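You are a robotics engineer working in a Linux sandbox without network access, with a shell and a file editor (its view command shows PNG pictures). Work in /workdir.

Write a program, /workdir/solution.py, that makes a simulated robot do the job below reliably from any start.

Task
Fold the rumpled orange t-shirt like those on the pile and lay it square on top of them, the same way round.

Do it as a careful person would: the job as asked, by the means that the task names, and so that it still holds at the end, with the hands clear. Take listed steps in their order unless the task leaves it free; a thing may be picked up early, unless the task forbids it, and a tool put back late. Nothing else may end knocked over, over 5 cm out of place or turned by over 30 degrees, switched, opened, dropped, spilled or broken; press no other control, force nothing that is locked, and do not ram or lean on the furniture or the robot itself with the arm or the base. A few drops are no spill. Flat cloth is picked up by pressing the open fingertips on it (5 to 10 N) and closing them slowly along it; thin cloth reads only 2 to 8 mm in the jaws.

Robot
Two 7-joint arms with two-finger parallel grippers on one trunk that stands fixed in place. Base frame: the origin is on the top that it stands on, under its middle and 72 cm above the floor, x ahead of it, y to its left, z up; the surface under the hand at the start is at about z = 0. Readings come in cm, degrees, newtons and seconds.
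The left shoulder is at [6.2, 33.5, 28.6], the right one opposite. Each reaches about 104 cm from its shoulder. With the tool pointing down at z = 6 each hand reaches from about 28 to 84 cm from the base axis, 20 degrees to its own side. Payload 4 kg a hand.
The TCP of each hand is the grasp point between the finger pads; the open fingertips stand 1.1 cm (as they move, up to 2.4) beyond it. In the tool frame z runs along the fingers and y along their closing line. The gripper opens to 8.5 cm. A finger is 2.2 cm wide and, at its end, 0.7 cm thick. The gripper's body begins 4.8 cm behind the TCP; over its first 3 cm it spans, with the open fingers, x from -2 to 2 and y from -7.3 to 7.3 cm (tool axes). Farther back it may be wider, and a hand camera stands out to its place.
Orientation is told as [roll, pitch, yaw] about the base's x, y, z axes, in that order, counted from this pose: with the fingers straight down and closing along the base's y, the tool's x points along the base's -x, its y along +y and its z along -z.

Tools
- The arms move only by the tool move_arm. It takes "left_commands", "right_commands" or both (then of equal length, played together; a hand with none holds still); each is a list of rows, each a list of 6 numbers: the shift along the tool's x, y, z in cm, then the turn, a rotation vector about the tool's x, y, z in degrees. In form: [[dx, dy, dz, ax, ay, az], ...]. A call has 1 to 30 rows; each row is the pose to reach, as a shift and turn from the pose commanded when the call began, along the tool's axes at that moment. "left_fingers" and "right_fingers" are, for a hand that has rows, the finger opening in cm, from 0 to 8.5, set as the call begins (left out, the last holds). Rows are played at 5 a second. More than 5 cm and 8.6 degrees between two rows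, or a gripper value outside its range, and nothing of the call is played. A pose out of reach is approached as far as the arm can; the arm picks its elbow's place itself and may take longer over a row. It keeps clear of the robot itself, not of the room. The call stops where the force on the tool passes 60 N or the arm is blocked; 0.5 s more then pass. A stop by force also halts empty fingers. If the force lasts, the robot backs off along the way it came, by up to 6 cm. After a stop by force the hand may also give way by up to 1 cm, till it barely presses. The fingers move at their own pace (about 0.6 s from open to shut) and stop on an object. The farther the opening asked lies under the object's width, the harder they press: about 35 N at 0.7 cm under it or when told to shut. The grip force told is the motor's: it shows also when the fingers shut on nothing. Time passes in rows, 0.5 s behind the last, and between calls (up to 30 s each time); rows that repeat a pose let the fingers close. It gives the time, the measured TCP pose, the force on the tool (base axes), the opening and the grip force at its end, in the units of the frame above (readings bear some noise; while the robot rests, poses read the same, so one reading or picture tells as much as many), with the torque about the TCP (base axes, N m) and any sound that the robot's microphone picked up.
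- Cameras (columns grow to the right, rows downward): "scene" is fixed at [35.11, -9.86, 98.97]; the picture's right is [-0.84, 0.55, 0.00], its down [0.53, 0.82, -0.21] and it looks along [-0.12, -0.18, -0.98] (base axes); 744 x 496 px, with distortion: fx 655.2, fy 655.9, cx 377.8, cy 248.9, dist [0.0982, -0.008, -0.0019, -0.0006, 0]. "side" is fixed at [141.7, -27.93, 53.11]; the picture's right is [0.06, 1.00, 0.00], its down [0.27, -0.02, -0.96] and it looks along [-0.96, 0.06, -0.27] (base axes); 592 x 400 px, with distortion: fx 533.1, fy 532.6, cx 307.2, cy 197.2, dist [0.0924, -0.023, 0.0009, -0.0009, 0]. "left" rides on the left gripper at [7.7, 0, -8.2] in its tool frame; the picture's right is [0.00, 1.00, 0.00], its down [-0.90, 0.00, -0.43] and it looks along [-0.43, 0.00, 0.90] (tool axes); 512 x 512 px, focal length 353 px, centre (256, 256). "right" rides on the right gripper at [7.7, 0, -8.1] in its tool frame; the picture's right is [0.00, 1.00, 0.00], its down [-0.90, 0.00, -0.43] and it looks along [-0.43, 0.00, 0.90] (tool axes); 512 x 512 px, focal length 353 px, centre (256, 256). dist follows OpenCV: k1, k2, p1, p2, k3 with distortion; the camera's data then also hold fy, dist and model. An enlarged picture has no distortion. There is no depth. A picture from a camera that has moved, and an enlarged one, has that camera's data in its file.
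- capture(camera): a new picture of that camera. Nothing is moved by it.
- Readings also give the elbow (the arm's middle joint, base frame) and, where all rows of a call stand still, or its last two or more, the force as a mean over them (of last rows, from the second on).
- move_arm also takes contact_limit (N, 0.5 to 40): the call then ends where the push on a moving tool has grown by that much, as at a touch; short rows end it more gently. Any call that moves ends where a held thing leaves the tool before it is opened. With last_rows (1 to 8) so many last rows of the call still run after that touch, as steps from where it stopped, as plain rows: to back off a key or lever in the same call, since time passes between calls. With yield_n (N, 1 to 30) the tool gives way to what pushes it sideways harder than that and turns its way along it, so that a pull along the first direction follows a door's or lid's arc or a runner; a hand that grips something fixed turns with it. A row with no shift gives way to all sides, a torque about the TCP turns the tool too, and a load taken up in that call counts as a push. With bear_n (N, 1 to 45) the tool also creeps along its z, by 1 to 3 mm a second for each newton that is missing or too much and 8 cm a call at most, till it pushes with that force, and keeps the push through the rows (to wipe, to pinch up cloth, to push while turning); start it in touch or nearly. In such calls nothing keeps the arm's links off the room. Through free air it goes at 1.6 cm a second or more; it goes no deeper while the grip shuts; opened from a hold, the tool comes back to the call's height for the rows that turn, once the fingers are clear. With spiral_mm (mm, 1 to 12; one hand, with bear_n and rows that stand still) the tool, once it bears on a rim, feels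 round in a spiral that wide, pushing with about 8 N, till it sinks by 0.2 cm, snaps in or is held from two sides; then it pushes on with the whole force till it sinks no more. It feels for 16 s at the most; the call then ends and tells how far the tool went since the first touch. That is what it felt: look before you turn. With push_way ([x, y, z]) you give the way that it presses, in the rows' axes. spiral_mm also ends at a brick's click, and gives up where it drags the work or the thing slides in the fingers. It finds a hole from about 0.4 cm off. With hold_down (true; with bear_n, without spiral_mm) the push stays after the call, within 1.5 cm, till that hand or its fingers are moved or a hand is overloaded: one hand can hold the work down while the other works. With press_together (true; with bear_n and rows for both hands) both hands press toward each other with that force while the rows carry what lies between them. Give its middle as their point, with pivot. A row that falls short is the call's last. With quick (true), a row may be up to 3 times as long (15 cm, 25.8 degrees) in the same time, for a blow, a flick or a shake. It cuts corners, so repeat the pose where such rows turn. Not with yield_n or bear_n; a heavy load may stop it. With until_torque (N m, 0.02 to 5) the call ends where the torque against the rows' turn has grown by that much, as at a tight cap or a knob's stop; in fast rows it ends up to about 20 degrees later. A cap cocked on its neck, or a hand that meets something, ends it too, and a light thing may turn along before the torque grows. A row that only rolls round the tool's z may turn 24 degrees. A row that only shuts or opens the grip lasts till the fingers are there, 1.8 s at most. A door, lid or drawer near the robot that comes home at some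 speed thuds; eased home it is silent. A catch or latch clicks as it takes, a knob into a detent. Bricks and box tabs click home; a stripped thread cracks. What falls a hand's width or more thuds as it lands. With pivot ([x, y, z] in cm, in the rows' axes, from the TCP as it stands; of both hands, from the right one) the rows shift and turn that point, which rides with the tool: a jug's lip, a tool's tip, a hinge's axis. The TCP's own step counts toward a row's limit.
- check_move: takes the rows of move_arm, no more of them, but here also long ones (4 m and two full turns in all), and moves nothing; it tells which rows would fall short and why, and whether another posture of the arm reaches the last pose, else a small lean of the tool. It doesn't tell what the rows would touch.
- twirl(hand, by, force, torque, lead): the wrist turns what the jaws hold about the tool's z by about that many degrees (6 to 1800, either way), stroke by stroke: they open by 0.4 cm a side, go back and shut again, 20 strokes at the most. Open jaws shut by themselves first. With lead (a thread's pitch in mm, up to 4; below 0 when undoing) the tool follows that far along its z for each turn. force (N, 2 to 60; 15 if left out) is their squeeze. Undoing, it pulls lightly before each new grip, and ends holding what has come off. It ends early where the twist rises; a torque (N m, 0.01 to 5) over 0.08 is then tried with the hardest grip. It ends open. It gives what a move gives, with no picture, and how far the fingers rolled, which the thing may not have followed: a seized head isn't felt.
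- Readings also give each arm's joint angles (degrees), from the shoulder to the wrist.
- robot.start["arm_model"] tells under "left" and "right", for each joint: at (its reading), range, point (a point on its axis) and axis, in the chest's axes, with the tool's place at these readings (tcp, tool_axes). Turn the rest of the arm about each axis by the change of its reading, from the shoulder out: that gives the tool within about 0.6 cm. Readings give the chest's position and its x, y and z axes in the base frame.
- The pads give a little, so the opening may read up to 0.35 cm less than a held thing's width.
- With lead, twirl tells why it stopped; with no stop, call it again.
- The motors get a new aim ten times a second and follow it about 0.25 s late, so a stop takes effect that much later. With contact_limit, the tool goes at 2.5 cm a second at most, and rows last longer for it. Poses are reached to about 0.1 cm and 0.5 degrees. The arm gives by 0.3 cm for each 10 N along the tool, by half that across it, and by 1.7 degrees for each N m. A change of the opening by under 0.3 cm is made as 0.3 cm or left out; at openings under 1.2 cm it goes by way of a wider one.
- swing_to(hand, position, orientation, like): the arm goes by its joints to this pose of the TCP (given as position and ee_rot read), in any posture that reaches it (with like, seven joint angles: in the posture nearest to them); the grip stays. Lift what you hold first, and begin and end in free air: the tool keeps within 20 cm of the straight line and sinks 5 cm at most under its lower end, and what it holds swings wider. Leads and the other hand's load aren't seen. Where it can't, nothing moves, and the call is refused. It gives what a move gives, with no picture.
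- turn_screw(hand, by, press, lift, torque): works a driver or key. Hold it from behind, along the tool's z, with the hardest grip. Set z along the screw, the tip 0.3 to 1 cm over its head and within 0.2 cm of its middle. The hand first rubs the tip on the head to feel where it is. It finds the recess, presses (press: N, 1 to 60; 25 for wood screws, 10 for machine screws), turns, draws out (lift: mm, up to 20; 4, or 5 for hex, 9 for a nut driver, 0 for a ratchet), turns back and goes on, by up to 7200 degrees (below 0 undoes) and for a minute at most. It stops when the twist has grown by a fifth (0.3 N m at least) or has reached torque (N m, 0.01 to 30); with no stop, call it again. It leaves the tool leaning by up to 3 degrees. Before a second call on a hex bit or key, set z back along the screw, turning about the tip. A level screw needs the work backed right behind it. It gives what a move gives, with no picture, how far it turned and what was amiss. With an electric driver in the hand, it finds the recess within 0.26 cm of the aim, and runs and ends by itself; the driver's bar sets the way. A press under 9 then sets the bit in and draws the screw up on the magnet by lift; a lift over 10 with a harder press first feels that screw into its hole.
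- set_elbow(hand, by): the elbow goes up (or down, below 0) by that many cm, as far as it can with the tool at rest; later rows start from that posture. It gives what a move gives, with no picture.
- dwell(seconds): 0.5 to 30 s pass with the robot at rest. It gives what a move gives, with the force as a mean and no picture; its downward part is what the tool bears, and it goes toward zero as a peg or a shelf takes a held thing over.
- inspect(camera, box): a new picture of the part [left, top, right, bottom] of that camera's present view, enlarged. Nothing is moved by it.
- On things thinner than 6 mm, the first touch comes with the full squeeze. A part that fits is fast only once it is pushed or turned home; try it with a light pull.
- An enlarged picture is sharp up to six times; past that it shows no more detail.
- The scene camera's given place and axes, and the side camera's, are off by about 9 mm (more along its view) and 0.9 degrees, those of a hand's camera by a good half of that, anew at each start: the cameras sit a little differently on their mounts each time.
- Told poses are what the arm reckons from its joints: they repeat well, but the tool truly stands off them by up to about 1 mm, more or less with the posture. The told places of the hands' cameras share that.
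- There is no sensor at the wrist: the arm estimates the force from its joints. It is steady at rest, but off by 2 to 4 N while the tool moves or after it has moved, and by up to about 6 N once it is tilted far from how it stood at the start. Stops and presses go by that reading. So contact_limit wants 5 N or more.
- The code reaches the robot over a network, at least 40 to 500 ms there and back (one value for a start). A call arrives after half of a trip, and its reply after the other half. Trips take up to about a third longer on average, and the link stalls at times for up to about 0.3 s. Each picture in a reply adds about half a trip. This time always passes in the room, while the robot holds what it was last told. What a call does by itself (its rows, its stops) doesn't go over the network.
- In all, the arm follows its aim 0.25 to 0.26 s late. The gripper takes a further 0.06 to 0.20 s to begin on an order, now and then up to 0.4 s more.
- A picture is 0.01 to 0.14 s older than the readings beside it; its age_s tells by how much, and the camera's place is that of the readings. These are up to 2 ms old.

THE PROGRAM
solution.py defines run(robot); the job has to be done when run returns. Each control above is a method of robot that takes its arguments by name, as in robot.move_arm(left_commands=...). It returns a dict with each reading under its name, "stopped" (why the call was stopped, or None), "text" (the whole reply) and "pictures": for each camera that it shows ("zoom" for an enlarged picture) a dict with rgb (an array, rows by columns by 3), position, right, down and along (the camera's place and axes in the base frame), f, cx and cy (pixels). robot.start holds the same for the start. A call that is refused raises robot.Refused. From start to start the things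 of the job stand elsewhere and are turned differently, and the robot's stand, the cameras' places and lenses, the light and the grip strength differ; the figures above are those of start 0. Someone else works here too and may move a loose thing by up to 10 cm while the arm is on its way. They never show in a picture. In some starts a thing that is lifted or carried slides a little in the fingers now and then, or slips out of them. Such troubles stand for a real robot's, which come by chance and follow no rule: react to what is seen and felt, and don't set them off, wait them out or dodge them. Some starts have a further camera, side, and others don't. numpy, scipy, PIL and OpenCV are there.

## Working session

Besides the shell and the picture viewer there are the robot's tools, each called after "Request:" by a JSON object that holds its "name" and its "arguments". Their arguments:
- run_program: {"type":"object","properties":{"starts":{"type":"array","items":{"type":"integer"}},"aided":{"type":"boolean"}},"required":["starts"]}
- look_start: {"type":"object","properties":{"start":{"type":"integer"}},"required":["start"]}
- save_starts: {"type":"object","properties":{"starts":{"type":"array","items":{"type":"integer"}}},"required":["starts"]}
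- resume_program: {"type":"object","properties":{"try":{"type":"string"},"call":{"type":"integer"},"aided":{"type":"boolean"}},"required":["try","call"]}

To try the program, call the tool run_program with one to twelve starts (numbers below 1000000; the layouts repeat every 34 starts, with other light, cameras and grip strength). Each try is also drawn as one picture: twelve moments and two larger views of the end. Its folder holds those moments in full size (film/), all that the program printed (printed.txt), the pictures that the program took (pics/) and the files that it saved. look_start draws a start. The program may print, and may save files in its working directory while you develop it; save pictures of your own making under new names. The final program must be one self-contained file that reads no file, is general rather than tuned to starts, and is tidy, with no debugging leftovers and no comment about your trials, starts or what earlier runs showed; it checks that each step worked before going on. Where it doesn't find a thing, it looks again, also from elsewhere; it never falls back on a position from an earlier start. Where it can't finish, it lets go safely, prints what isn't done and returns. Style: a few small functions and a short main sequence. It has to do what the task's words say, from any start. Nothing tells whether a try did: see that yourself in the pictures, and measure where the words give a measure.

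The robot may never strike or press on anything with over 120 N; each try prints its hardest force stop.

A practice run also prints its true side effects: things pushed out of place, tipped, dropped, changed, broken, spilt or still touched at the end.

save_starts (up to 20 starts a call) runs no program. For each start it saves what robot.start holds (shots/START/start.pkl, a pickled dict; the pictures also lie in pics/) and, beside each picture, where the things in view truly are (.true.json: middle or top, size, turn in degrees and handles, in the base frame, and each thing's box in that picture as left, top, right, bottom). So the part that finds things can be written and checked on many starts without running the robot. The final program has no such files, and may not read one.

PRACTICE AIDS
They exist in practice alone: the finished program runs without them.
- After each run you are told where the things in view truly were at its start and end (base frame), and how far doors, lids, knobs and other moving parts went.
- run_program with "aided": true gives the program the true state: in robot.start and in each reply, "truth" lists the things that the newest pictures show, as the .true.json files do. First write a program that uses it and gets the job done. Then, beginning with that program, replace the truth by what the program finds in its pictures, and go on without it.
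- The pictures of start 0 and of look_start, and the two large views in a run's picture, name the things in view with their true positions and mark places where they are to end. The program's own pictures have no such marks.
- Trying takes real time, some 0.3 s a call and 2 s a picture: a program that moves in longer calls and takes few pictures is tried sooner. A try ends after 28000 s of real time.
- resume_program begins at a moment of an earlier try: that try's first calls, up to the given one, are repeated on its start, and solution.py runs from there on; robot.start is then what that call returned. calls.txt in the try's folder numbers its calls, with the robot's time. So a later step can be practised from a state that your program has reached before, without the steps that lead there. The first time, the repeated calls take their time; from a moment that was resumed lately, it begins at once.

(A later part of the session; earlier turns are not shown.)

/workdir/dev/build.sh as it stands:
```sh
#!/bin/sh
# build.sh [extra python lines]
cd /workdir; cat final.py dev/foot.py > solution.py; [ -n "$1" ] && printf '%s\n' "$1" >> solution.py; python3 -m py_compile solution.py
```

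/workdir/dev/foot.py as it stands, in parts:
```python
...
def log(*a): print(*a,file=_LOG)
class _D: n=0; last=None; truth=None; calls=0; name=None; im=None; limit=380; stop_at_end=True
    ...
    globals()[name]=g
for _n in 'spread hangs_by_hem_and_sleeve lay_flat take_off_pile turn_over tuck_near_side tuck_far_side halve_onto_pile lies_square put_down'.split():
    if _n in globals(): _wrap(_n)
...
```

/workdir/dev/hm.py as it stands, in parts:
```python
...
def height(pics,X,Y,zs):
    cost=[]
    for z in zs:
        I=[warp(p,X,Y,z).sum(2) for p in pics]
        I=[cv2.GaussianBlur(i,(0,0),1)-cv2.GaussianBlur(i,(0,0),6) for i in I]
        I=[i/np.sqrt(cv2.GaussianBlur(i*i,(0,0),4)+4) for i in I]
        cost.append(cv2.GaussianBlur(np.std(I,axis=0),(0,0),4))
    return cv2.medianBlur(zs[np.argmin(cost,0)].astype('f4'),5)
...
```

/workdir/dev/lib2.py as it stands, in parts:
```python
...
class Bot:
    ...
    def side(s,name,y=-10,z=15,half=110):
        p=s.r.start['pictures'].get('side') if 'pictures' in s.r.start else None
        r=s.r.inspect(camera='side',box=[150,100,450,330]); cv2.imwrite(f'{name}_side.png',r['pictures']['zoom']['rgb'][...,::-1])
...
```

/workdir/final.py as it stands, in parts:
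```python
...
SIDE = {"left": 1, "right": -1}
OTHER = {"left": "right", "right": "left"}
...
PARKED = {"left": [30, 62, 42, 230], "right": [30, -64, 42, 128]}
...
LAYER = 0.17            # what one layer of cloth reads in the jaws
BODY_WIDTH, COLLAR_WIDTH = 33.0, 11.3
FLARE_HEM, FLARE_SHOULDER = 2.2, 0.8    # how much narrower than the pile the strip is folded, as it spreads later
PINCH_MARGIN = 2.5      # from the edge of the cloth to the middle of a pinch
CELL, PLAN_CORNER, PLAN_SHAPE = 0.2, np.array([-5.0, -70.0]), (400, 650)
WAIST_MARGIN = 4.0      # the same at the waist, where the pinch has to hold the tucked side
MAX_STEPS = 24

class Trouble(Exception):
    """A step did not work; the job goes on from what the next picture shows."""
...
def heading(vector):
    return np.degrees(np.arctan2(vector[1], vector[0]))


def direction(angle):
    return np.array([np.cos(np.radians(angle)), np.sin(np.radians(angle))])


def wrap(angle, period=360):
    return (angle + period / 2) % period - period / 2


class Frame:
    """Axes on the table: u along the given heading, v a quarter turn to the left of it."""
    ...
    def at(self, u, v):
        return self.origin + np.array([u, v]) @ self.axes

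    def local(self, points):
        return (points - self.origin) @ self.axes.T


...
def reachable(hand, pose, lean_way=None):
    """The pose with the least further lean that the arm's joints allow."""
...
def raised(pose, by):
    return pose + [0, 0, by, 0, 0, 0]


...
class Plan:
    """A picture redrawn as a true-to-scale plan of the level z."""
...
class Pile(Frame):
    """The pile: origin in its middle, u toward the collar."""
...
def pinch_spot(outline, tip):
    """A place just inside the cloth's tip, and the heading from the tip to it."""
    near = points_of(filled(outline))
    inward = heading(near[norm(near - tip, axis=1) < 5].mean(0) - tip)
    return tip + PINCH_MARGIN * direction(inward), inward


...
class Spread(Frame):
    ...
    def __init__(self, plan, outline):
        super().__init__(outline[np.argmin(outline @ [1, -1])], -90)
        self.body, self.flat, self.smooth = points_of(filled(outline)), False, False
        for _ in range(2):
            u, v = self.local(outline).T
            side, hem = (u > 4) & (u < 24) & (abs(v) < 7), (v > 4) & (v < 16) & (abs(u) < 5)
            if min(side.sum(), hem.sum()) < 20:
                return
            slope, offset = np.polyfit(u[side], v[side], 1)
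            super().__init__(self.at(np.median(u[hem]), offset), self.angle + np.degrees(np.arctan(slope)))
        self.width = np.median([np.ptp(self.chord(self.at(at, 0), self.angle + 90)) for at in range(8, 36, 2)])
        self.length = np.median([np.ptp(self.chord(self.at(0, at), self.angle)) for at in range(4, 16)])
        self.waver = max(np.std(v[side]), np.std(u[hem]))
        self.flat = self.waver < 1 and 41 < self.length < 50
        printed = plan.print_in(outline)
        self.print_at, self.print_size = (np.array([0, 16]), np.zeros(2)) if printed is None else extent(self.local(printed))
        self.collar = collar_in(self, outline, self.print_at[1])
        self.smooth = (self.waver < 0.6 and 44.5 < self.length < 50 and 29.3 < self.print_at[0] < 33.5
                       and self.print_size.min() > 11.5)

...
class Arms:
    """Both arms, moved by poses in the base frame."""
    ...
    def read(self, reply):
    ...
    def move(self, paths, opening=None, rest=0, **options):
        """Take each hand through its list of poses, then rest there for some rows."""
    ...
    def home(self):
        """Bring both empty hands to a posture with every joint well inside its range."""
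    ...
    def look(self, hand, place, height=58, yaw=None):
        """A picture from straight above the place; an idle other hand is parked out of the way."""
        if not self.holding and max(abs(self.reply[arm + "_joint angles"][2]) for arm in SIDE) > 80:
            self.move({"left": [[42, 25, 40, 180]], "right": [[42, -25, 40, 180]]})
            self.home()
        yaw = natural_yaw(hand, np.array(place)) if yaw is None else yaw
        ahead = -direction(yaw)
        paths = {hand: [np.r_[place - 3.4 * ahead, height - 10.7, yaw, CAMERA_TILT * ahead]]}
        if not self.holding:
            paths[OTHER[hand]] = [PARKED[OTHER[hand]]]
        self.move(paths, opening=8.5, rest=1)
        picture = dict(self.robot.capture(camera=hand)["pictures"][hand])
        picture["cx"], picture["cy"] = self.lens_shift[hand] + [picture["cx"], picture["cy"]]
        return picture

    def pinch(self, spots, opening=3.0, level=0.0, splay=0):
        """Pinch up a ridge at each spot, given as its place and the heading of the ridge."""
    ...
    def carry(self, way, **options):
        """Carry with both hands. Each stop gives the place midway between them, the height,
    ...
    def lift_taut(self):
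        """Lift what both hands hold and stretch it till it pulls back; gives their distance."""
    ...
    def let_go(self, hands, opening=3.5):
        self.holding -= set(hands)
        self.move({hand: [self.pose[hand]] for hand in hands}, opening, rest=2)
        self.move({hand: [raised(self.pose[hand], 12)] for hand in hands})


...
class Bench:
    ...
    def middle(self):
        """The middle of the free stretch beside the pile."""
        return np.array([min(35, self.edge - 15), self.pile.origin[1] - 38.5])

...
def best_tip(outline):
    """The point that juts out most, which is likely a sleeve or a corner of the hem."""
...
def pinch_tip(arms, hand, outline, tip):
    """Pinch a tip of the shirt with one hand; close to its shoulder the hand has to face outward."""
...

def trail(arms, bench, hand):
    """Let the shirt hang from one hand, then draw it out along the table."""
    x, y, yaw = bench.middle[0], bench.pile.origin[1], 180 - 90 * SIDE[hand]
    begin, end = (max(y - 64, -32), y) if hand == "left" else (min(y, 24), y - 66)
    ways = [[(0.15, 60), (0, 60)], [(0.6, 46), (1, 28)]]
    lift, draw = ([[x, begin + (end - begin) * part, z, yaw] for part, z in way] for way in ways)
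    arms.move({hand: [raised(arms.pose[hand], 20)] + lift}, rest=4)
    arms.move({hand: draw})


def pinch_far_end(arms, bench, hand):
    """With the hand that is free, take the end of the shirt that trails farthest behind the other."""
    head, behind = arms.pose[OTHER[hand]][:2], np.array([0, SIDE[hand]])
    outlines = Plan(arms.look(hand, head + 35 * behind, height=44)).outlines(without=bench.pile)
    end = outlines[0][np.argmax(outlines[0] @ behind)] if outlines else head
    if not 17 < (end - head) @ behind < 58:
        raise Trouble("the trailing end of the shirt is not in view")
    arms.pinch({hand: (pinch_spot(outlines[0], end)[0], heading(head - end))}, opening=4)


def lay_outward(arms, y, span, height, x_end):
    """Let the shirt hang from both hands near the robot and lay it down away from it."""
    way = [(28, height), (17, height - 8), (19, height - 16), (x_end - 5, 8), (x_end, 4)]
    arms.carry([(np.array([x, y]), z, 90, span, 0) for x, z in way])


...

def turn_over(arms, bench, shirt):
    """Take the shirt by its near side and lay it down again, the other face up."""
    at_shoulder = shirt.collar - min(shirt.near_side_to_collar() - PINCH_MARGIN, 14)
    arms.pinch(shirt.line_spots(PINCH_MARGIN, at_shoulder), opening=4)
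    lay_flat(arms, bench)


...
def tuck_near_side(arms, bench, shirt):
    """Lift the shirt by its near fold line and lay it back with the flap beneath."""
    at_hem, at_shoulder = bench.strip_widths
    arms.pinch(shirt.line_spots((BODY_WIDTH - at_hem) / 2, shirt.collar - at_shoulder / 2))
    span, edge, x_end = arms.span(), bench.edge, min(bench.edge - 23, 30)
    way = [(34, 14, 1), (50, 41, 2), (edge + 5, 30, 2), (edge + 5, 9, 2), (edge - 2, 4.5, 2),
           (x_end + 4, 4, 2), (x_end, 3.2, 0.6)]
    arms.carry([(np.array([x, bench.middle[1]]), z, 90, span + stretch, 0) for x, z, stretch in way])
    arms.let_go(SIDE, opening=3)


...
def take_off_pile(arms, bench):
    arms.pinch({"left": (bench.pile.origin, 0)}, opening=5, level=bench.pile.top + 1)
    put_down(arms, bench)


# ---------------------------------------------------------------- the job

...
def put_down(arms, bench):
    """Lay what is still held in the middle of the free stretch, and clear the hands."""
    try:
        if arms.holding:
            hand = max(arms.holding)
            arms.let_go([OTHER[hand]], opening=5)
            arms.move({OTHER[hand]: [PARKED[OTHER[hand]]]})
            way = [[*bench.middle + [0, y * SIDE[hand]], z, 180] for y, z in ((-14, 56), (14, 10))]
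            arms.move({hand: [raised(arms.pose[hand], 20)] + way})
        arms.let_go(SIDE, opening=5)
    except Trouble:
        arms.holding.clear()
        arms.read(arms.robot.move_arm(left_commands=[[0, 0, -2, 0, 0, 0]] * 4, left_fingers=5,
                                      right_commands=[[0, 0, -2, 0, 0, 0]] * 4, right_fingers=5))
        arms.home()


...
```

View /workdir/dev/v.png

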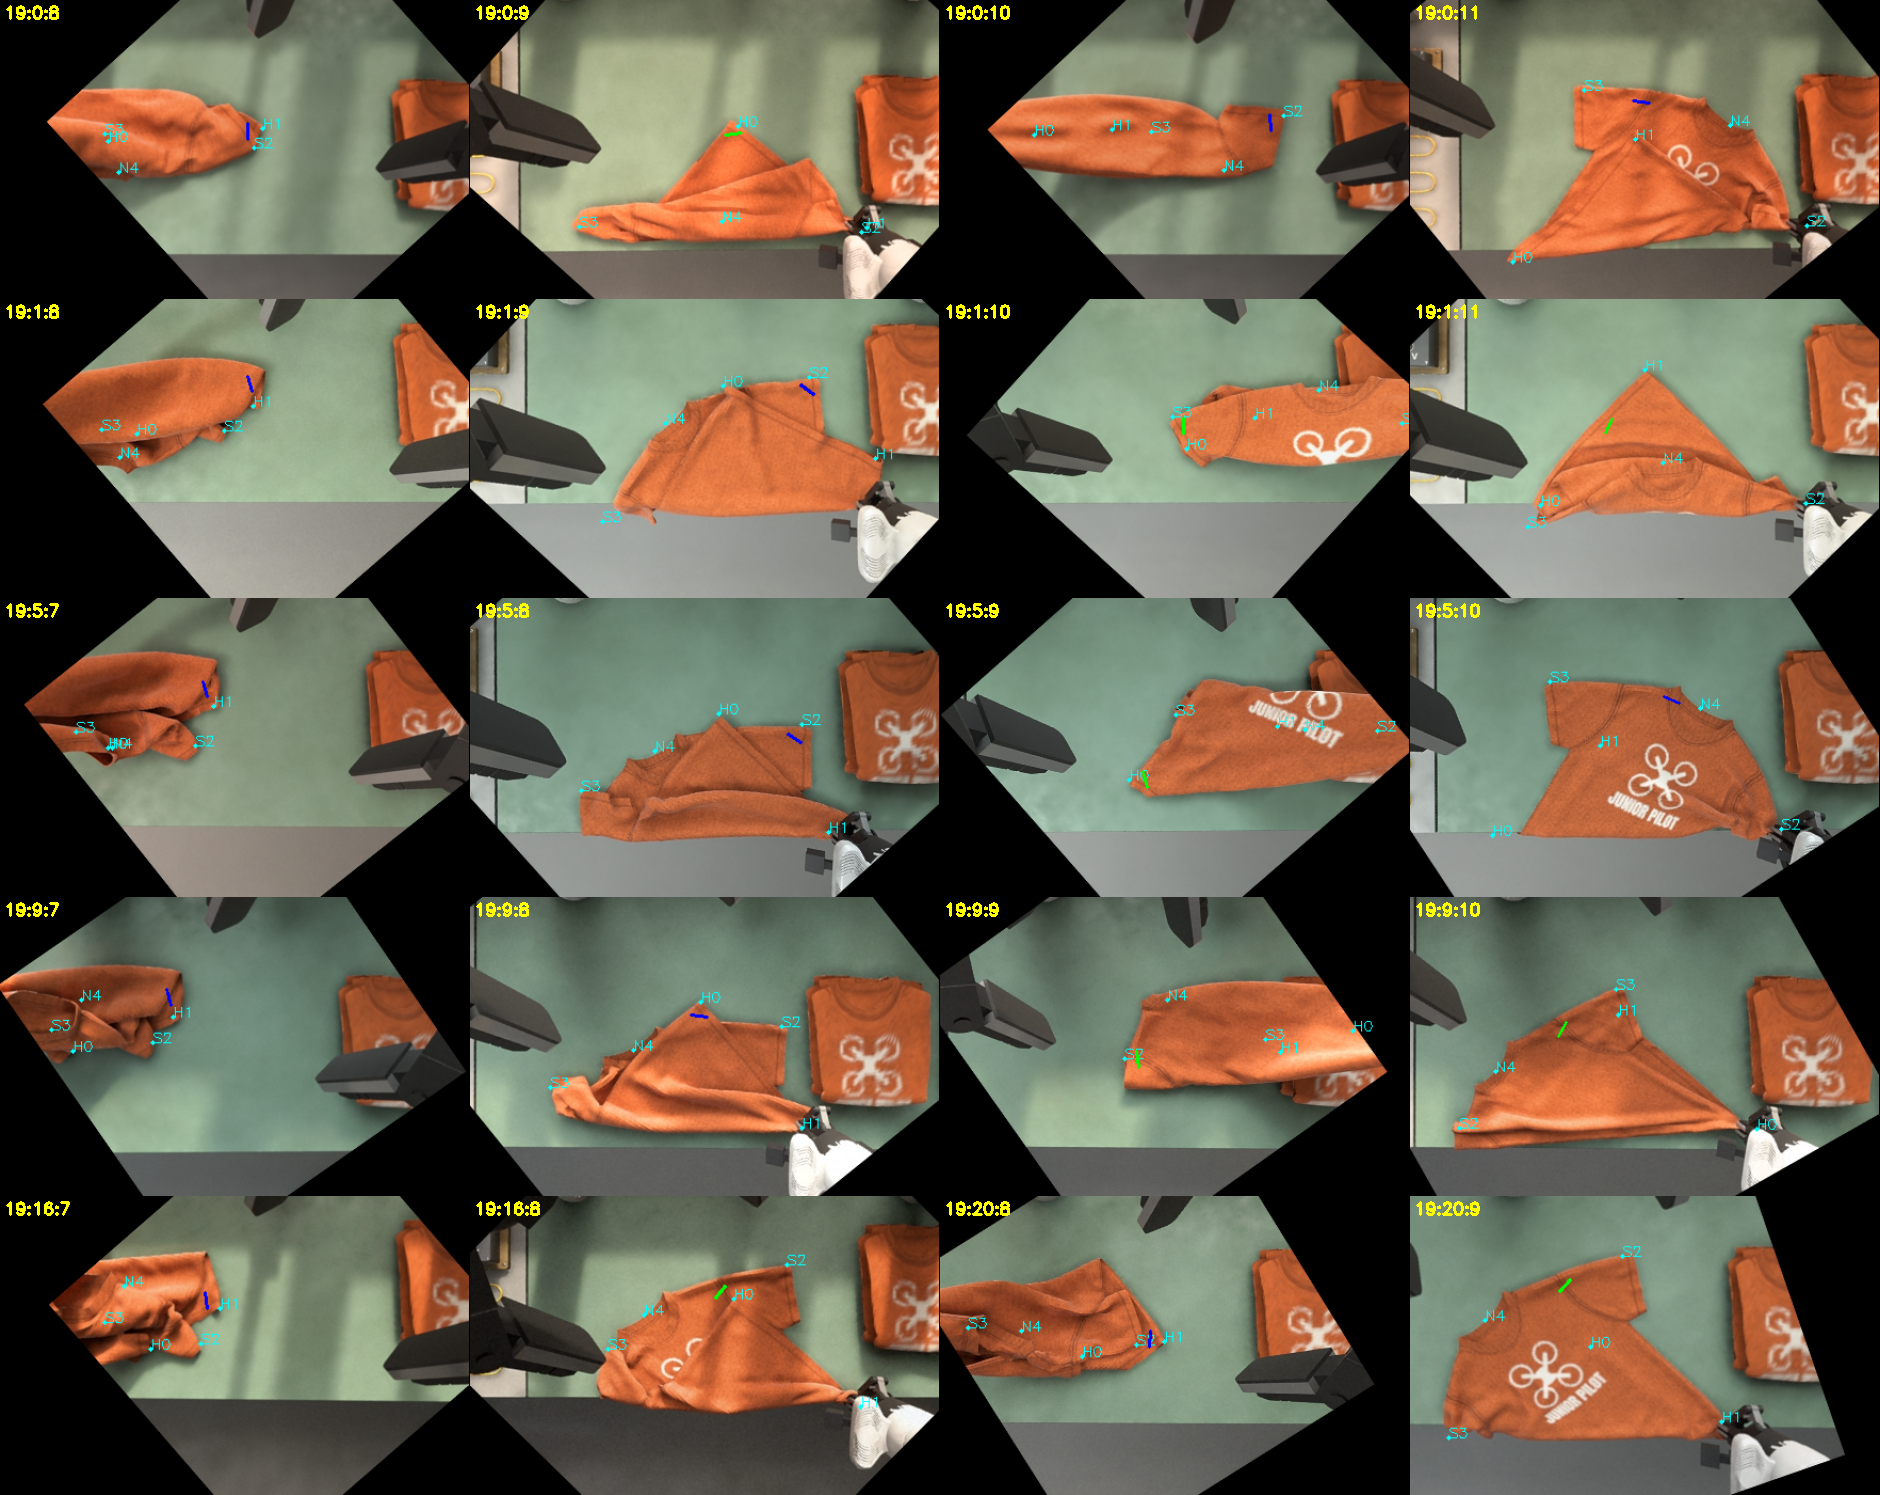

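```bash
cd /workdir && cat > dev/x2.py <<'E'
_D.limit=5000
def _run(robot):
    arms = Arms(robot); arms.home()
    cases = [(58,22,30),(53,17,28),(48,32,23),(58,32,30)]
    k = int(abs(robot.start['left_position'][0]*100+robot.start['right_position'][1]*100))
    log('KEY', k)
    for edge,py,xn in cases:
      for sl,sr in ((17,17),(5,30)):
        log('CASE',edge,py,xn,sl,sr)
        try:
            arms.look('left', np.array([37., py-34.]))
            y = py-38.5
            poses = {'left': reachable('left',[xn+4.5,y,9,180,sl,0],direction(180)), 'right': reachable('right',[xn+15,y,9,180,-sr,0],direction(180))}
            arms.move({h:[raised(p,8),p] for h,p in poses.items()},0)
            pile = Pile([edge-21,py],180,np.array([23.2,21]),4)
            span, here = arms.span() + 0.5, np.array([xn+9.75,y])
            begin, end = -180, 90
            above, fold = pile.at(11, 0), 2.9 - pile.size[0] / 2
            swing = [(here + (above - here) * part + [4 * np.sin(np.pi * part), 0], 31, begin + wrap(end - begin) * part, span, 0) for part in np.linspace(0, 1, 4)]
            lay = [(pile.at(u, 0), pile.top + z, end, span, 0) for u, z in ((11, 22), (2, 17), (-6, 8), (fold, 6))]
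            for stop in swing+lay:
                arms.carry([stop])
            arms.move({h:[raised(arms.pose[h],12)] for h in SIDE})
        except Trouble as e:
            log('TROUBLE',e, arms.reply['text'][:400].replace('\n',' | '))
            arms.move({h:[raised(arms.pose[h],-3)] for h in SIDE})
            arms.home()
E
dev/build.sh "$(cat dev/x2.py)"
```

```text
(no output)
```

Request:
{"name": "run_program", "arguments": {"starts": [9]}}

```text
start 9: the program ran to its end; ended at 241 s after 85 calls; force stops 0; side effects: none; picture: runs/021_start9/film.png
truly, at the start (base frame, cm): orange t-shirt middle [29.5, -25.1, 3.3], its own corners (two of the hem, then the upper outer ends) [[31.9, -20.5, 3.5], [33.0, -22.8, 0.1], [29.0, -29.1, 0.1], [26.6, -13.4, 1.1]], the middle of its top edge [23.2, -24.7, 0.2], 17% lying open; folded orange t-shirt middle [37.0, 22.3, 3.1], turned 91.0 degrees
truly, at the end (base frame, cm): orange t-shirt middle [29.5, -25.1, 3.3], its own corners (two of the hem, then the upper outer ends) [[31.9, -20.5, 3.4], [33.0, -22.8, 0.1], [29.0, -29.1, 0.1], [26.6, -13.4, 1.0]], the middle of its top edge [23.2, -24.7, 0.2], 18% lying open; folded orange t-shirt middle [37.0, 22.3, 3.1], turned 91.0 degrees; blue motor arm middle [44.7, 46.6, 3.5], turned 90.0 degrees; folded orange t-shirt middle [36.2, 21.8, 1.0], turned 89.0 degrees; orange motor arm middle [50.5, 46.6, 3.5], turned 90.0 degrees; orange motor arm middle [38.9, 46.6, 3.5], turned 90.0 degrees; arm parts board middle [36.8, 46.2, 1.1], turned 90.0 degrees; blue motor arm middle [33.1, 46.6, 3.5], turned 90.0 degrees; thumb nut middle [27.5, 40.2, 1.2], turned -90.0 degrees; thumb nut middle [27.5, 44.2, 1.2], turned -90.0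 degrees; thumb nut middle [27.5, 48.2, 1.2], turned -90.0 degrees; red spacer middle [22.5, 40.2, 2.1], turned 90.0 degrees; thumb nut middle [27.5, 52.2, 1.2], turned -90.0 degrees; red spacer middle [22.5, 44.2, 2.1], turned 90.0 degrees; red spacer middle [22.5, 48.2, 2.1], turned 90.0 degrees; red spacer middle [22.5, 52.2, 2.1], turned 90.0 degrees
```

```bash
cd /workdir; grep -v "^LOOK" runs/021_start9/log.txt | sed -E 's/F \[[^]]*\] w [0-9.]+ //; s/ t[0-9]+ r[0-9]+//' | awk '/^ +[0-9]+ l/{printf "%s",$0; next}{print}' | cut -c1-420 | tr -s ' '
```

```text
 1 r [ 45. -25. 35.1] n 0 [ 12 11 0 85 0 83 -11] 
 2 l [45. 25. 35.] n 0 [ 10 11 -1 85 0 82 -11] KEY 450
CASE 58 22 30 17 17
 3 l [35.1 -9.2 47.4] n 11 [ 37 10 -23 70 5 74 -4] 3 r [ 30. -64.1 41.9] n 11 [-28 11 32 74 -6 95 7] 
 5 l [ 34.5 -16.4 9. ] n 15 [ 66 44 -3 86 25 46 -85] 5 r [ 45.1 -16.5 9. ] n 15 [ 17 41 -1 91 -5 62 -16] 
 6 l [ 34.3 -16.5 31. ] n 5 [ 84 32 28 66 0 75 -60] 6 r [ 45.3 -16.4 30.9] n 5 [ 17 28 -1 70 -4 96 -19] 
 7 l [33.7 -0.9 31. ] n 4 [ 75 7 22 101 4 56 -25] 7 r [43.4 -6.3 31. ] n 4 [ 27 27 1 72 -14 90 -54] 
 8 l [31.3 13.9 31.1] n 4 [ 79 -13 41 117 2 57 21] 8 r [36.8 4.3 31. ] n 4 [ 42 21 4 81 -19 75 -94] 
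 9 l [26.1 27.6 30.9] n 4 [ 81 -37 48 121 13 75 51] 9 r [25.9 16.5 31. ] n 4 [ 92 23 42 84 -28 65 -135] 
 10 l [26. 27.6 26.1] n 2 [ 83 -37 54 128 16 65 51] 10 r [26.1 16.4 26. ] n 2 [ 90 25 40 90 -31 58 -130] 
 11 l [34.9 27.6 21. ] n 3 [105 -36 84 124 24 55 56] 11 r [35. 16.5 21. ] n 3 [ 76 34 36 86 -37 57 -117] 
 12 l [43. 27.5 12. ] n 3 [126 -46 108 118 37 46 54] 12 r [43. 16.4 12.1] n 3 [ 65 45 32 81 -45 53 -106] 
 13 l [45.7 27.5 10. ] n 1 [130 -50 112 114 40 46 54] 13 r [45.6 16.4 9.9] n 1 [ 62 49 31 79 -46 53 -105] 
 14 l [45.6 27.6 22. ] n 3 [123 -41 98 105 28 63 58] 14 r [45.7 16.5 21.9] n 3 [ 63 42 35 69 -39 67 -114] 
CASE 58 22 30 5 30
 15 l [42. 25. 40.] n 12 [139 -11 117 82 10 91 -21] 15 r [ 42.1 -25.1 40.1] n 12 [39 7 31 81 -3 91 -7] 
 16 r [ 45. -25. 35.] n 0 [ 11 11 0 84 0 83 -11] 
 17 l [45. 24.9 35. ] n 0 [ 11 11 0 85 0 82 -11] 18 l [35.1 -9.2 47.4] n 11 [ 38 11 -22 69 6 74 -4] 18 r [ 30.2 -64.1 41.8] n 11 [-28 11 31 74 -6 95 7] 
 20 l [ 34.5 -16.6 9. ] n 15 [ 58 46 -6 79 11 53 -69] 20 r [ 44.9 -16.5 8.8] n 15 [ 16 50 -1 78 -7 80 -13] 
 21 l [ 34.4 -16.6 21.8] n 5 [ 58 38 -7 69 9 70 -67] 21 r [ 45.2 -16.5 22.2] n 5 [ 16 41 -1 69 -7 98 -16] 
TROUBLE a move ended early: out of reach clock: 69.1 | left_position: [34.39, -16.61, 21.75] | left_ee_rot: [0.3, 4.8, 179.8] | left_ft_force: [-0.7, -1.5, -0.7] | left_moment: [0.34, -0.1, -0.06] | left_width: 0.0 | left_finger_force: 30.0 | left_joint angles: [58.3, 38.1, -7.7, 69.2, 9.5, 70.7, -67.0] | left_elbow: [20.1, 11.29, 61.69] | left hand out of reach, approached as far as the arm can: row 3 (row 3: the ar
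 22 l [ 34.4 -16.6 18.8] n 1 [ 58 39 -7 72 9 66 -67] 22 r [ 45.2 -16.5 19.1] n 1 [ 16 43 -1 72 -7 93 -15] 
 23 r [ 45. -25. 35.] n 0 [ 12 11 1 85 0 83 -11] 
 24 l [45. 25. 35.] n 0 [ 11 11 0 85 0 83 -11] CASE 53 17 28 17 17
 25 l [ 35.3 -14.1 47.3] n 11 [ 43 17 -22 62 9 76 -5] 25 r [ 29.9 -63.9 42. ] n 11 [-27 11 32 74 -6 95 6] 
 27 l [ 32.5 -21.7 9. ] n 14 [ 71 48 0 76 21 51 -85] 27 r [ 42.9 -21.5 8.9] n 14 [ 13 38 0 99 -4 59 -10] 
 28 l [ 32.3 -21.5 28.4] n 5 [ 71 37 -2 59 18 78 -75] 28 r [ 43.2 -21.5 31.1] n 5 [ 13 23 0 78 -4 94 -14] 
 29 l [31. -5.9 31. ] n 4 [ 49 12 -16 95 15 59 -40] 29 r [ 40.3 -11.5 31. ] n 4 [ 23 20 2 82 -14 87 -49] 
 30 l [27.4 8.9 31. ] n 4 [ 44 -9 1 116 -5 55 19] 30 r [32.8 -0.5 31. ] n 4 [ 39 13 2 93 -18 72 -92] 
 31 l [20.9 22.3 31.1] n 4 [ 57 -28 27 125 -2 70 58] 31 r [21. 11.6 30.9] n 4 [ 93 12 33 96 -17 59 -144] 
 32 l [21. 22.4 25.9] n 2 [ 58 -25 32 133 -2 60 63] 32 r [21. 11.5 25.9] n 2 [ 91 15 31 102 -20 50 -141] 
 33 l [30. 22.5 21. ] n 3 [ 73 -4 69 131 -17 50 96] 33 r [29.9 11.6 21.1] n 3 [ 76 23 29 100 -29 48 -123] 
 34 l [38. 22.4 12.1] n 3 [ 41 27 51 127 -51 51 137] 34 r [38. 11.6 12. ] n 3 [ 62 36 22 97 -39 42 -107] 
 35 l [40.7 22.4 10. ] n 1 [ 37 32 48 123 -55 52 139] 35 r [40.7 11.6 10. ] n 1 [ 59 40 21 94 -40 42 -104] 
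 36 l [40.7 22.3 22. ] n 3 [ 49 18 59 113 -36 65 118] 36 r [40.7 11.5 21.9] n 3 [ 62 31 27 85 -32 58 -114] 
CASE 53 17 28 5 30
 37 l [ 35.2 -14.1 47.2] n 19 [ 94 20 59 65 -25 79 16] 37 r [ 29.9 -63.9 42.1] n 19 [ -3 16 69 75 -16 98 18] 
 39 l [ 33.2 -19.4 25.5] n 14 [ 50 37 -26 68 22 70 -61] 39 r [ 39.6 -32.2 23.3] n 14 [13 25 18 93 -5 84 -6] 
TROUBLE a move ended early: out of reach clock: 120.5 | left_position: [33.23, -19.44, 25.53] | left_ee_rot: [3.9, 8.7, 164.4] | left_ft_force: [-1.4, -0.9, 0.0] | left_moment: [0.18, -0.05, 0.1] | left_width: 0.0 | left_finger_force: 30.7 | left_joint angles: [50.6, 37.2, -26.8, 68.1, 22.1, 70.6, -61.6] | left_elbow: [22.4, 13.9, 62.3] | left hand out of reach, approached as far as the arm can: row 9 (row 9: the arm
 40 l [ 33.3 -19.4 22.6] n 1 [ 50 38 -26 71 22 66 -62] 40 r [ 39.6 -32.2 20.3] n 1 [13 27 17 96 -6 79 -6] 
 41 r [ 45. -25. 35.] n 0 [ 10 11 0 85 0 83 -11] 
 42 l [45. 25. 35.] n 0 [ 10 11 -1 85 0 82 -11] CASE 48 32 23 17 17
 43 l [34.7 0.6 47.4] n 11 [ 27 0 -20 82 -1 73 1] 43 r [ 30.1 -64. 42. ] n 11 [-29 11 30 74 -5 95 6] 
 45 l [27.6 -6.4 8.9] n 17 [ 63 33 -13 110 40 38 -106] 45 r [38.1 -6.5 9. ] n 17 [ 26 40 -10 95 -3 58 -32] 
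 46 l [27.3 -6.4 31. ] n 5 [ 57 16 -20 90 23 71 -83] 46 r [38.2 -6.5 31. ] n 5 [ 25 25 -10 75 -5 92 -35] 
 47 l [25.7 9. 31. ] n 4 [ 48 -9 -8 117 7 57 -31] 47 r [35.4 3.7 31. ] n 4 [ 36 26 -6 74 -12 84 -70] 
 48 l [22.4 23.9 31.1] n 5 [ 63 -32 25 126 7 69 18] 48 r [27.8 14.4 31.1] n 5 [ 54 23 -2 78 -14 71 -113] 
 49 l [16. 37.5 31. ] n 5 [ 69 -56 32 124 16 96 45] 49 r [16.1 26.5 31. ] n 5 [ 81 29 5 69 -7 65 -165] 
 50 l [16. 37.5 26. ] n 2 [ 13 -26 38 132 2 76 110] 50 r [16. 26.4 26.1] n 2 [ 81 30 4 76 -7 56 -164] 
 51 l [25. 37.5 21. ] n 3 [ 22 -4 53 131 -10 60 126] 51 r [25. 26.5 20.9] n 3 [ 71 36 3 76 -11 52 -153] 
 52 l [33. 37.5 11.9] n 3 [ 9 22 44 130 -36 50 152] 52 r [33. 26.4 12.1] n 3 [ 62 45 2 75 -13 44 -144] 
 53 l [35.7 37.5 10. ] n 1 [ 7 27 41 126 -41 49 154] 53 r [35.6 26.4 10.1] n 1 [ 60 49 1 72 -14 44 -141] 
 54 l [35.7 37.5 22. ] n 3 [ 17 12 48 116 -23 66 132] 54 r [35.7 26.5 22. ] n 3 [ 61 42 3 63 -12 60 -144] 
CASE 48 32 23 5 30
 55 l [34.7 0.5 47.2] n 22 [49 -1 1 82 0 73 0] 55 r [ 29.8 -64. 42. ] n 22 [-12 13 54 75 -10 96 12] 
 57 l [27.6 -6.6 9. ] n 17 [ 66 33 2 105 4 38 -67] 57 r [37.9 -6.4 9.1] n 17 [ 37 47 13 85 -22 77 -14] 
 58 l [27.3 -6.5 31.1] n 5 [ 65 17 1 85 4 74 -64] 58 r [38.1 -6.5 31.1] n 5 [ 36 33 13 67 -20 107 -24] 
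 59 l [26. 9.1 31. ] n 5 [ 53 -2 1 108 1 69 -20] 59 r [35.4 3.6 30.9] n 5 [ 45 30 18 74 -34 93 -55] 
 60 l [22.4 23.9 31.1] n 5 [ 53 -22 18 121 4 74 24] 60 r [27.7 14.4 31.1] n 5 [ 63 21 20 88 -39 68 -91] 
 61 l [16. 37.4 31.1] n 5 [ 60 -46 29 125 16 94 53] 61 r [16. 26.6 31. ] n 5 [ 105 24 42 87 -35 48 -142] 
 62 l [15.9 37.4 25.9] n 2 [ 9 -28 22 133 6 75 98] 62 r [16.1 26.5 26. ] n 2 [ 103 26 38 93 -39 41 -137] 
 63 l [25.1 37.4 21. ] n 3 [ 15 -8 31 133 0 55 106] 63 r [24.8 26.6 21.1] n 3 [ 87 32 31 93 -48 39 -121] 
 64 l [32.9 37.4 12. ] n 3 [ 11 16 31 132 -21 38 126] 64 r [33. 26.5 12. ] n 3 [ 72 43 23 90 -60 36 -102] 
 65 l [35.8 37.4 10. ] n 1 [ 8 22 28 129 -25 36 129] 65 r [35.8 26.5 10. ] n 1 [ 69 46 22 87 -61 36 -99] 
 66 l [35.7 37.4 22. ] n 3 [ 16 6 33 118 -9 58 112] 66 r [35.8 26.6 21.9] n 3 [ 73 38 30 80 -49 50 -115] 
CASE 58 32 30 17 17
 67 l [34.6 0.5 47.2] n 22 [40 -1 -8 83 0 72 0] 67 r [ 30.3 -64.1 42.1] n 22 [ 74 -30 88 74 31 103 -30] 
 69 l [34.6 -6.5 9. ] n 17 [ 64 35 1 105 26 34 -84] 69 r [45. -6.5 8.8] n 17 [175 -64 113 83 43 78 -64] 
 70 l [34.3 -6.5 31.1] n 5 [ 61 18 -3 85 17 69 -70] 70 r [45.1 -6.6 27.8] n 5 [175 -57 92 67 42 106 -68] 
TROUBLE a move ended early: out of reach clock: 201.3 | left_position: [34.32, -6.48, 31.05] | left_ee_rot: [0.1, 17.1, -180.0] | left_ft_force: [0.5, 0.5, -0.4] | left_moment: [-0.1, 0.19, 0.06] | left_width: 0.0 | left_finger_force: 30.5 | left_joint angles: [61.4, 18.8, -3.5, 85.7, 17.7, 69.0, -70.0] | left_elbow: [12.87, 21.41, 68.39] | right_position: [45.1, -6.59, 27.75] | right_ee_rot: [0.0, -17.1, 179.9] | ri
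 71 l [34.3 -6.5 28. ] n 1 [ 61 20 -3 89 18 64 -71] 71 r [45. -6.6 24.7] n 1 [174 -59 93 71 44 102 -69] 
 72 r [ 45. -25. 35.] n 0 [ 10 11 -1 85 0 82 -11] 
 73 l [45. 25.1 35. ] n 0 [ 10 11 0 85 0 82 -11] CASE 58 32 30 5 30
 74 l [34.8 0.5 47.3] n 11 [ 27 0 -19 82 -1 73 0] 74 r [ 29.8 -64. 42. ] n 11 [-29 11 30 74 -5 95 6] 
 76 l [34.6 -6.5 9. ] n 17 [ 49 37 -11 98 16 43 -69] 76 r [45.1 -6.4 9.1] n 17 [ 23 54 -5 68 -9 84 -24] 
 77 l [34.2 -6.5 31.1] n 5 [ 47 23 -14 77 10 77 -62] 77 r [45.2 -6.5 31.1] n 5 [ 22 39 -5 54 -11 106 -29] 
 78 l [33.9 9.1 31. ] n 5 [ 27 5 -15 100 3 68 -13] 78 r [43.4 3.6 30.9] n 5 [ 29 36 -2 61 -22 92 -60] 
 79 l [31.3 24. 31. ] n 5 [ 22 -7 6 113 -3 70 45] 79 r [36.8 14.5 31. ] n 5 [ 45 27 2 75 -26 69 -96] 
 80 l [26. 37.5 31.1] n 5 [ 18 -15 29 117 2 77 99] 80 r [26. 26.4 31. ] n 5 [ 75 26 12 76 -16 53 -149] 
 81 l [26. 37.6 25.9] n 2 [ 18 -12 31 125 1 67 102] 81 r [26. 26.5 26.1] n 2 [ 75 28 11 82 -17 45 -146] 
 82 l [35. 37.5 21.1] n 3 [ 17 6 35 120 -10 56 114] 82 r [34.9 26.4 21. ] n 3 [ 63 36 8 79 -22 43 -135] 
 83 l [43. 37.6 11.9] n 3 [ 11 26 31 115 -26 46 125] 83 r [43. 26.6 11.8] n 3 [ 54 48 3 73 -26 38 -123] 
 84 l [45.7 37.6 10.1] n 1 [ 10 31 29 112 -28 45 126] 84 r [45.7 26.5 10.2] n 1 [ 51 51 3 70 -26 39 -121] 
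 85 l [45.8 37.5 22. ] n 3 [ 15 20 34 102 -18 64 116] 85 r [45.7 26.4 22.1] n 3 [ 53 44 7 61 -23 54 -128] 
```

```bash
cd /workdir && grep -a "TROUBLE" runs/021_start9/log.txt | rev | cut -c1-150 | rev; grep -a -i "reach" runs/021_start9/calls.txt | cut -c1-600 | head; head -c 600 runs/021_start9/calls.txt
```

```text
1 7.5 s swing_to
2 15.8 s swing_to
3 19.2 s move_arm
4 19.7 s capture
5 24.7 s move_arm
6 28.7 s move_arm
7 30.6 s move_arm
8 33.1 s move_arm
9 35.1 s move_arm
10 37.3 s move_arm
11 39.6 s move_arm
12 41.3 s move_arm
13 42.6 s move_arm
14 45.0 s move_arm
15 48.5 s move_arm
16 51.9 s swing_to
17 58.7 s swing_to
18 62.0 s move_arm
19 62.5 s capture
20 66.8 s move_arm
21 69.1 s move_arm
22 71.0 s move_arm
23 73.6 s swing_to
24 77.6 s swing_to
25 81.6 s move_arm
26 82.0 s capture
27 86.2 s move_arm
28 88.2 s move_arm
29 90.9 s move_arm
30 93.1 s move_arm
31 95.8 s move_arm
32 97.2 s move_arm
33 99bash: rev: command not found
bash: rev: command not found
```

```bash
cd /workdir && cp final.py dev/final_019.py && python3 - <<'E'
s=open('final.py').read()
a=s.index('def trail(arms, bench, hand):'); b=s.index('def pinch_far_end')
s=s[:a]+'''def trail(arms, bench, hand, way=((-0.1, 46), (1, 20))):
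    """Let the shirt hang from one hand, then draw it out along the table toward that hand's side.
    The way gives how far past the middle the hand goes, as a part of the most, and its height."""
    (x, y), side = bench.middle, SIDE[hand]
    begin, most = (max(y - 26, -32), 38) if hand == "left" else (min(y + 38, 24), 27)
    yaw = 180 - 90 * side
    arms.move({hand: [raised(arms.pose[hand], 20), [x, begin + 9 * side, 60, yaw], [x, begin, 60, yaw]]}, rest=4)
    arms.move({hand: [[x, y + side * most * part, z, yaw] for part, z in way]})


'''+s[b:]
open('/tmp/t.py','w').write(s)
E
python3 - <<'E'
s=open('/workdir/final.py').read()
a=s.index('def trail(arms, bench, hand):'); b=s.index('def pinch_far_end')
s=s[:a]+'''def trail(arms, bench, hand, way=((0.57, 46), (1, 20))):
    """Let the shirt hang from one hand, then draw it out along the table toward that hand's side.
    Each stop of the way gives a part of the whole run and the height there."""
    x, y, yaw = bench.middle[0], bench.pile.origin[1], 180 - 90 * SIDE[hand]
    begin, end = (max(y - 64, -32), y) if hand == "left" else (min(y, 24), y - 66)
    lift, draw = ([[x, begin + (end - begin) * part, z, yaw] for part, z in stops]
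                  for stops in (((0.15, 60), (0, 60)), way))
    arms.move({hand: [raised(arms.pose[hand], 20)] + lift}, rest=4)
    arms.move({hand: draw})


'''+s[b:]
a=s.index('def lay_outward'); b=s.index('def turn_over')
s=s[:a]+'''def lay_outward(arms, bench, y, span, height):
    """Let the shirt hang from both hands near the robot and lay it down away from it.
    The hands end short of the table's edge, so that the shirt cannot slide off."""
    far = min(52, bench.edge + 2)
    way = [(28, height), (17, height - 8), (19, height - 16), (far - 5, 8), (far, 5), (min(far, bench.edge - 2.5), 4)]
    arms.carry([(np.array([x, y]), z, 90, span, 0) for x, z in way])


def lay_flat(arms, bench):
    """Holding a hem corner and the shoulder above it, lay the shirt flat beside the pile."""
    lay_outward(arms, bench, bench.middle[1], arms.lift_taut(), 46)
    arms.let_go(SIDE)


def free_corner(line, outline, span):
    """The corner that juts out from the line between the hands, and how far along that line it lies."""
    u, v = line.local(outline).T
    corner = np.argmax(np.hypot(u - span / 2, v) - 100 * (v > 0.7 * v.min()))
    return outline[corner], u[corner] / span


def shoulder_spot(line, outline, cuff):
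    """The pinch on the shoulder seam that belongs to this cuff."""
    u, v = (line.local(outline) - line.local(cuff)).T
    miss = abs(np.hypot(u, v) - 13.5) + 100 * (u < 6) + 100 * (v > 9)
    place = pinch_spot(outline, outline[np.argmin(miss)])[0]
    return place, heading(place - line.origin)


def spread(arms, bench, outline):
    """From any state of the shirt to the shirt lying flat. Hung from one corner, it trails the opposite
    one; laid down by these two, it shows a third. A cuff shows near the end that is held by the hem."""
    tip = best_tip(outline)
    hand = "right" if tip[1] < 25 else "left"
    for _ in range(4):
        pinch_tip(arms, hand, outline, tip)
        trail(arms, bench, hand)
        pinch_far_end(arms, bench, OTHER[hand])
        span = arms.lift_taut()
        y = bench.middle[1] + 26 - span / 2
        lay_outward(arms, bench, y, span, 42)
        line = Frame(arms.pose["left"], -90)
        arms.let_go(["right"], opening=5)
        outlines = Plan(arms.look("right", [33, y])).outlines(without=bench.pile)
        if not outlines:
            raise Trouble("the shirt is not in view")
        outline = outlines[0]
        tip, along = free_corner(line, outline, span)
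        if span > DIAGONAL and along < 0.45 and line.local(tip)[1] < -23:
            arms.pinch({"right": shoulder_spot(line, outline, tip)}, opening=4.5)
            return lay_flat(arms, bench)
        arms.let_go(["left"], opening=5)
        hand = "left" if 0.36 < along < 0.64 else "right"
    raise Trouble("the shirt does not fall open")


'''+s[b:]
s=s.replace('''BODY_WIDTH, COLLAR_WIDTH = 33.0, 11.3
''','''BODY_WIDTH, COLLAR_WIDTH = 33.0, 11.3
DIAGONAL = 51.5         # the least span of a clean hold by a hem corner and the opposite sleeve
''')
s=s.replace('29.3 < self.print_at[0]','28.3 < self.print_at[0]')
s=s.replace('for arm in SIDE) > 80','for arm in SIDE) > 55')
s=s.replace('min(bench.edge - 23, 30)','min(bench.edge - 24, 30)')
old=s[s.index('    span, here = arms.span() + 0.5'):s.index('    lay = [(pile.at(u, 0)')]
s=s.replace(old,'''    span, lifted = arms.span() + 0.5, shirt.at(waist - 13, (near + far) / 2)
    begin, end = shirt.angle - 90, pile.angle - 90
    above, fold = pile.at(11, 0), 2.9 - pile.size[0] / 2
    swing = [(lifted + (above - lifted) * part + [4 * np.sin(np.pi * part), 0], z, begin + wrap(end - begin) * part, span, 0)
             for part, z in ((0, 28), (0.3, 31), (0.65, 31), (1, 31))]
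''')
old=s[s.index('        if arms.holding:\n            hand = max'):s.index('        arms.let_go(SIDE, opening=5)\n    except')]
s=s.replace(old,'''        if any(arms.pose[hand][2] > 8 or arms.pose[hand][0] > bench.edge - 2 for hand in arms.holding):
            hand = max(arms.holding)
            arms.let_go([OTHER[hand]], opening=5)
            arms.move({OTHER[hand]: [PARKED[OTHER[hand]]]})
            trail(arms, bench, hand, LAY_DOWN)
''')
s=s.replace('''    put_down(arms, bench)


# ---------------------------------------------------------------- the job''','''    trail(arms, bench, "left", LAY_DOWN)
    arms.let_go(["left"], opening=5)


# ---------------------------------------------------------------- the job''')
s=s.replace('def trail(arms, bench, hand, way=((0.57, 46), (1, 20))):','def trail(arms, bench, hand, way):')
s=s.replace('        trail(arms, bench, hand)\n','        trail(arms, bench, hand, DRAW_OUT)\n')
s=s.replace('MAX_STEPS = 24','DRAW_OUT, LAY_DOWN = ((0.57, 46), (1, 20)), ((0.7, 7),)    # ways of a trailing shirt\nMAX_STEPS = 24')
open('/workdir/final.py','w').write(s)
f=open('/workdir/dev/foot.py').read()
f=f.replace('spread hangs_by_hem_and_sleeve','spread free_corner')
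open('/workdir/dev/foot.py','w').write(f)
E
cat > dev/t1.py <<'E'
import sys,pickle,re,glob; sys.path.insert(0,'/workdir')
from final import *
for d,v,span in [(0,9,45),(0,11,62),(0,13,57),(1,9,47),(1,11,53),(5,8,47),(5,10,60),(5,12,48.5),(9,8,42.6),(9,10,55.5),(16,8,50),(20,9,56.6)]:
    pic,t=pickle.load(open(f'/workdir/runs/019_start{d}/v{v:02d}.pkl','rb'))
    e,py={0:(58,32),1:(48,32),5:(53,27),9:(58,22),16:(48,32),20:(53,17)}[d]
    pile=Pile([e-21,py+.3],180,np.array([23.2,21]),4)
    o=Plan(pic).outlines(without=pile)[0]
    line=Frame([min(e,53),py-12.5],-90)
    tip,al=free_corner(line,o,span)
    c=np.array(t['own_corners']+[t['neck']])[:,:2]; k=np.argmin(norm(c-tip,axis=1))
    print(d,v,span,tip.round(1),round(al,2),line.local(tip).round(1),'HHSSN'[k]+str(k),norm(c[k]-tip).round(1), shoulder_spot(line,o,tip)[0].round(1))
E
python3 dev/t1.py; cat dev/mock2.py | head -30; python3 dev/mock2.py | tail -3
```

```text
0 9 45 [32.6 -3. ] 0.5 [ 22.5 -20.4] H0 1.8 [43.3 -9.2]
0 11 62 [34. 10.] 0.15 [  9.5 -19. ] N4 2.1 [30.3 -2.4]
0 13 57 [34.4 10.2] 0.16 [  9.3 -18.6] N4 6.8 [32.2 -3.2]
1 9 47 [25.2 13.2] 0.13 [  6.3 -22.8] S2 1.6 [28.9  0.2]
1 11 53 [23.8 -7.8] 0.52 [ 27.3 -24.2] H1 0.6 [ 34.4 -15.2]
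5 8 47 [34.8 11.8] 0.06 [  2.7 -18.2] S2 1.8 [36.7 -1.9]
5 10 60 [33.2  8.2] 0.1 [  6.3 -19.8] N4 6.4 [29.4 -4.4]
5 12 48.5 [29.2 -4. ] 0.38 [ 18.5 -23.8] S2 0.6 [38.7 -7.8]
9 8 42.6 [34.8  7.2] 0.05 [  2.3 -18.2] S2 0.8 [34.6 -7.3]
9 10 55.5 [ 27.2 -12.6] 0.4 [ 22.1 -25.8] S3 0.6 [ 35.  -23.5]
16 8 50 [23.4  8. ] 0.23 [ 11.5 -24.6] S2 0.8 [27.8 -4.8]
20 9 56.6 [ 21.  -10.8] 0.27 [ 15.3 -32. ] S2 1.3 [ 26.7 -22.9]
from mock import *
L=lambda n: pickle.load(open(f'runs/010_start1/{n}.pkl','rb'))[0]
def Mi(n,y0=-8):
    p=dict(L(n)); f=np.array([1,-1,1]); p['rgb']=p['rgb'][:,::-1].copy(); p['position']=np.array(p['position'])*f+[0,2*y0,0]
    p['right']=-np.array(p['right'])*f; p['down']=np.array(p['down'])*f; p['along']=np.array(p['along'])*f; return p
m=Mock(); m.pic=[L('a_pile')]; arms=Arms(m); b=Bench(arms); print(b.pile.origin,b.edge)
for n,f in(('e_flat',turn_over),('e_flat',tuck_near_side),('f_one',tuck_far_side),('g_two',halve_onto_pile)):
    m.pic=[Mi(n)]; plan,o=b.find_shirt(); s=Spread(plan,o); print(n,{k:np.round(np.array(v,float),1) for k,v in vars(s).items() if k not in('body','axes') and v is not None})
    t=m.t; f(arms,b,s); print(m.t-t,m.p)
m.pic=[Mi('c_tail',-5),Mi('d_diag',-10)]
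o=Plan(L('b_heap')).outlines(without=b.pile)[0]
try: spread(arms,b,o); print('ok',m.p)
except Trouble as e: print(e,m.p)
g_two {'origin': array([25.9, 13. ]), 'angle': np.float64(-91.5), 'flat': np.float64(1.0), 'smooth': np.float64(1.0), 'width': np.float64(20.2), 'length': np.float64(46.8), 'waver': np.float64(0.2), 'print_at': array([31.6, 10.8]), 'print_size': array([14.2, 12.4]), 'collar': np.float64(8.6)}
21.600000000000023 {'left': array([35.4, 40. , 20. ]), 'right': array([36. , 27.3, 20. ])}
ok {'left': array([45.6, 30.1, 16. ]), 'right': array([ 45.6, -40.5,  16. ])}
```

```bash
cd /workdir && sed -i 's|corner = np.argmax(np.hypot(u - span / 2, v) - 100 \* (v > 0.7 \* v.min()))|corner = np.argmax(np.hypot(0.7 * (u - span / 2), v) - 100 * (v > 0.7 * v.min()))|' final.py && python3 dev/t1.py && dev/build.sh '_D.limit=400'
```

```text
0 9 45 [32.6 -3. ] 0.5 [ 22.5 -20.4] H0 1.8 [43.3 -9.2]
0 11 62 [ 26.  -20.4] 0.64 [ 39.9 -27. ] S3 1.5 [29.5 -7.3]
0 13 57 [ 27. -13.] 0.57 [ 32.5 -26. ] S2 1.7 [33.1 -0.9]
1 9 47 [25.  12.8] 0.14 [  6.7 -23. ] S2 1.1 [29.1 -0.1]
1 11 53 [23.8 -7.8] 0.52 [ 27.3 -24.2] H1 0.6 [ 34.4 -15.2]
5 8 47 [34.6 11.6] 0.06 [  2.9 -18.4] S2 1.5 [36.9 -2.1]
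5 10 60 [26.8 -1.8] 0.27 [ 16.3 -26.2] N4 5.7 [ 28.5 -15.4]
5 12 48.5 [29.2 -4. ] 0.38 [ 18.5 -23.8] S2 0.6 [38.7 -7.8]
9 8 42.6 [29.8 -8.8] 0.43 [ 18.3 -23.2] H0 0.2 [ 39.5 -18.4]
9 10 55.5 [ 27.2 -12.6] 0.4 [ 22.1 -25.8] S3 0.6 [ 35.  -23.5]
16 8 50 [23.2  7.6] 0.24 [ 11.9 -24.8] S2 0.4 [28. -5.]
20 9 56.6 [ 21.  -10.8] 0.27 [ 15.3 -32. ] S2 1.3 [ 26.7 -22.9]
```

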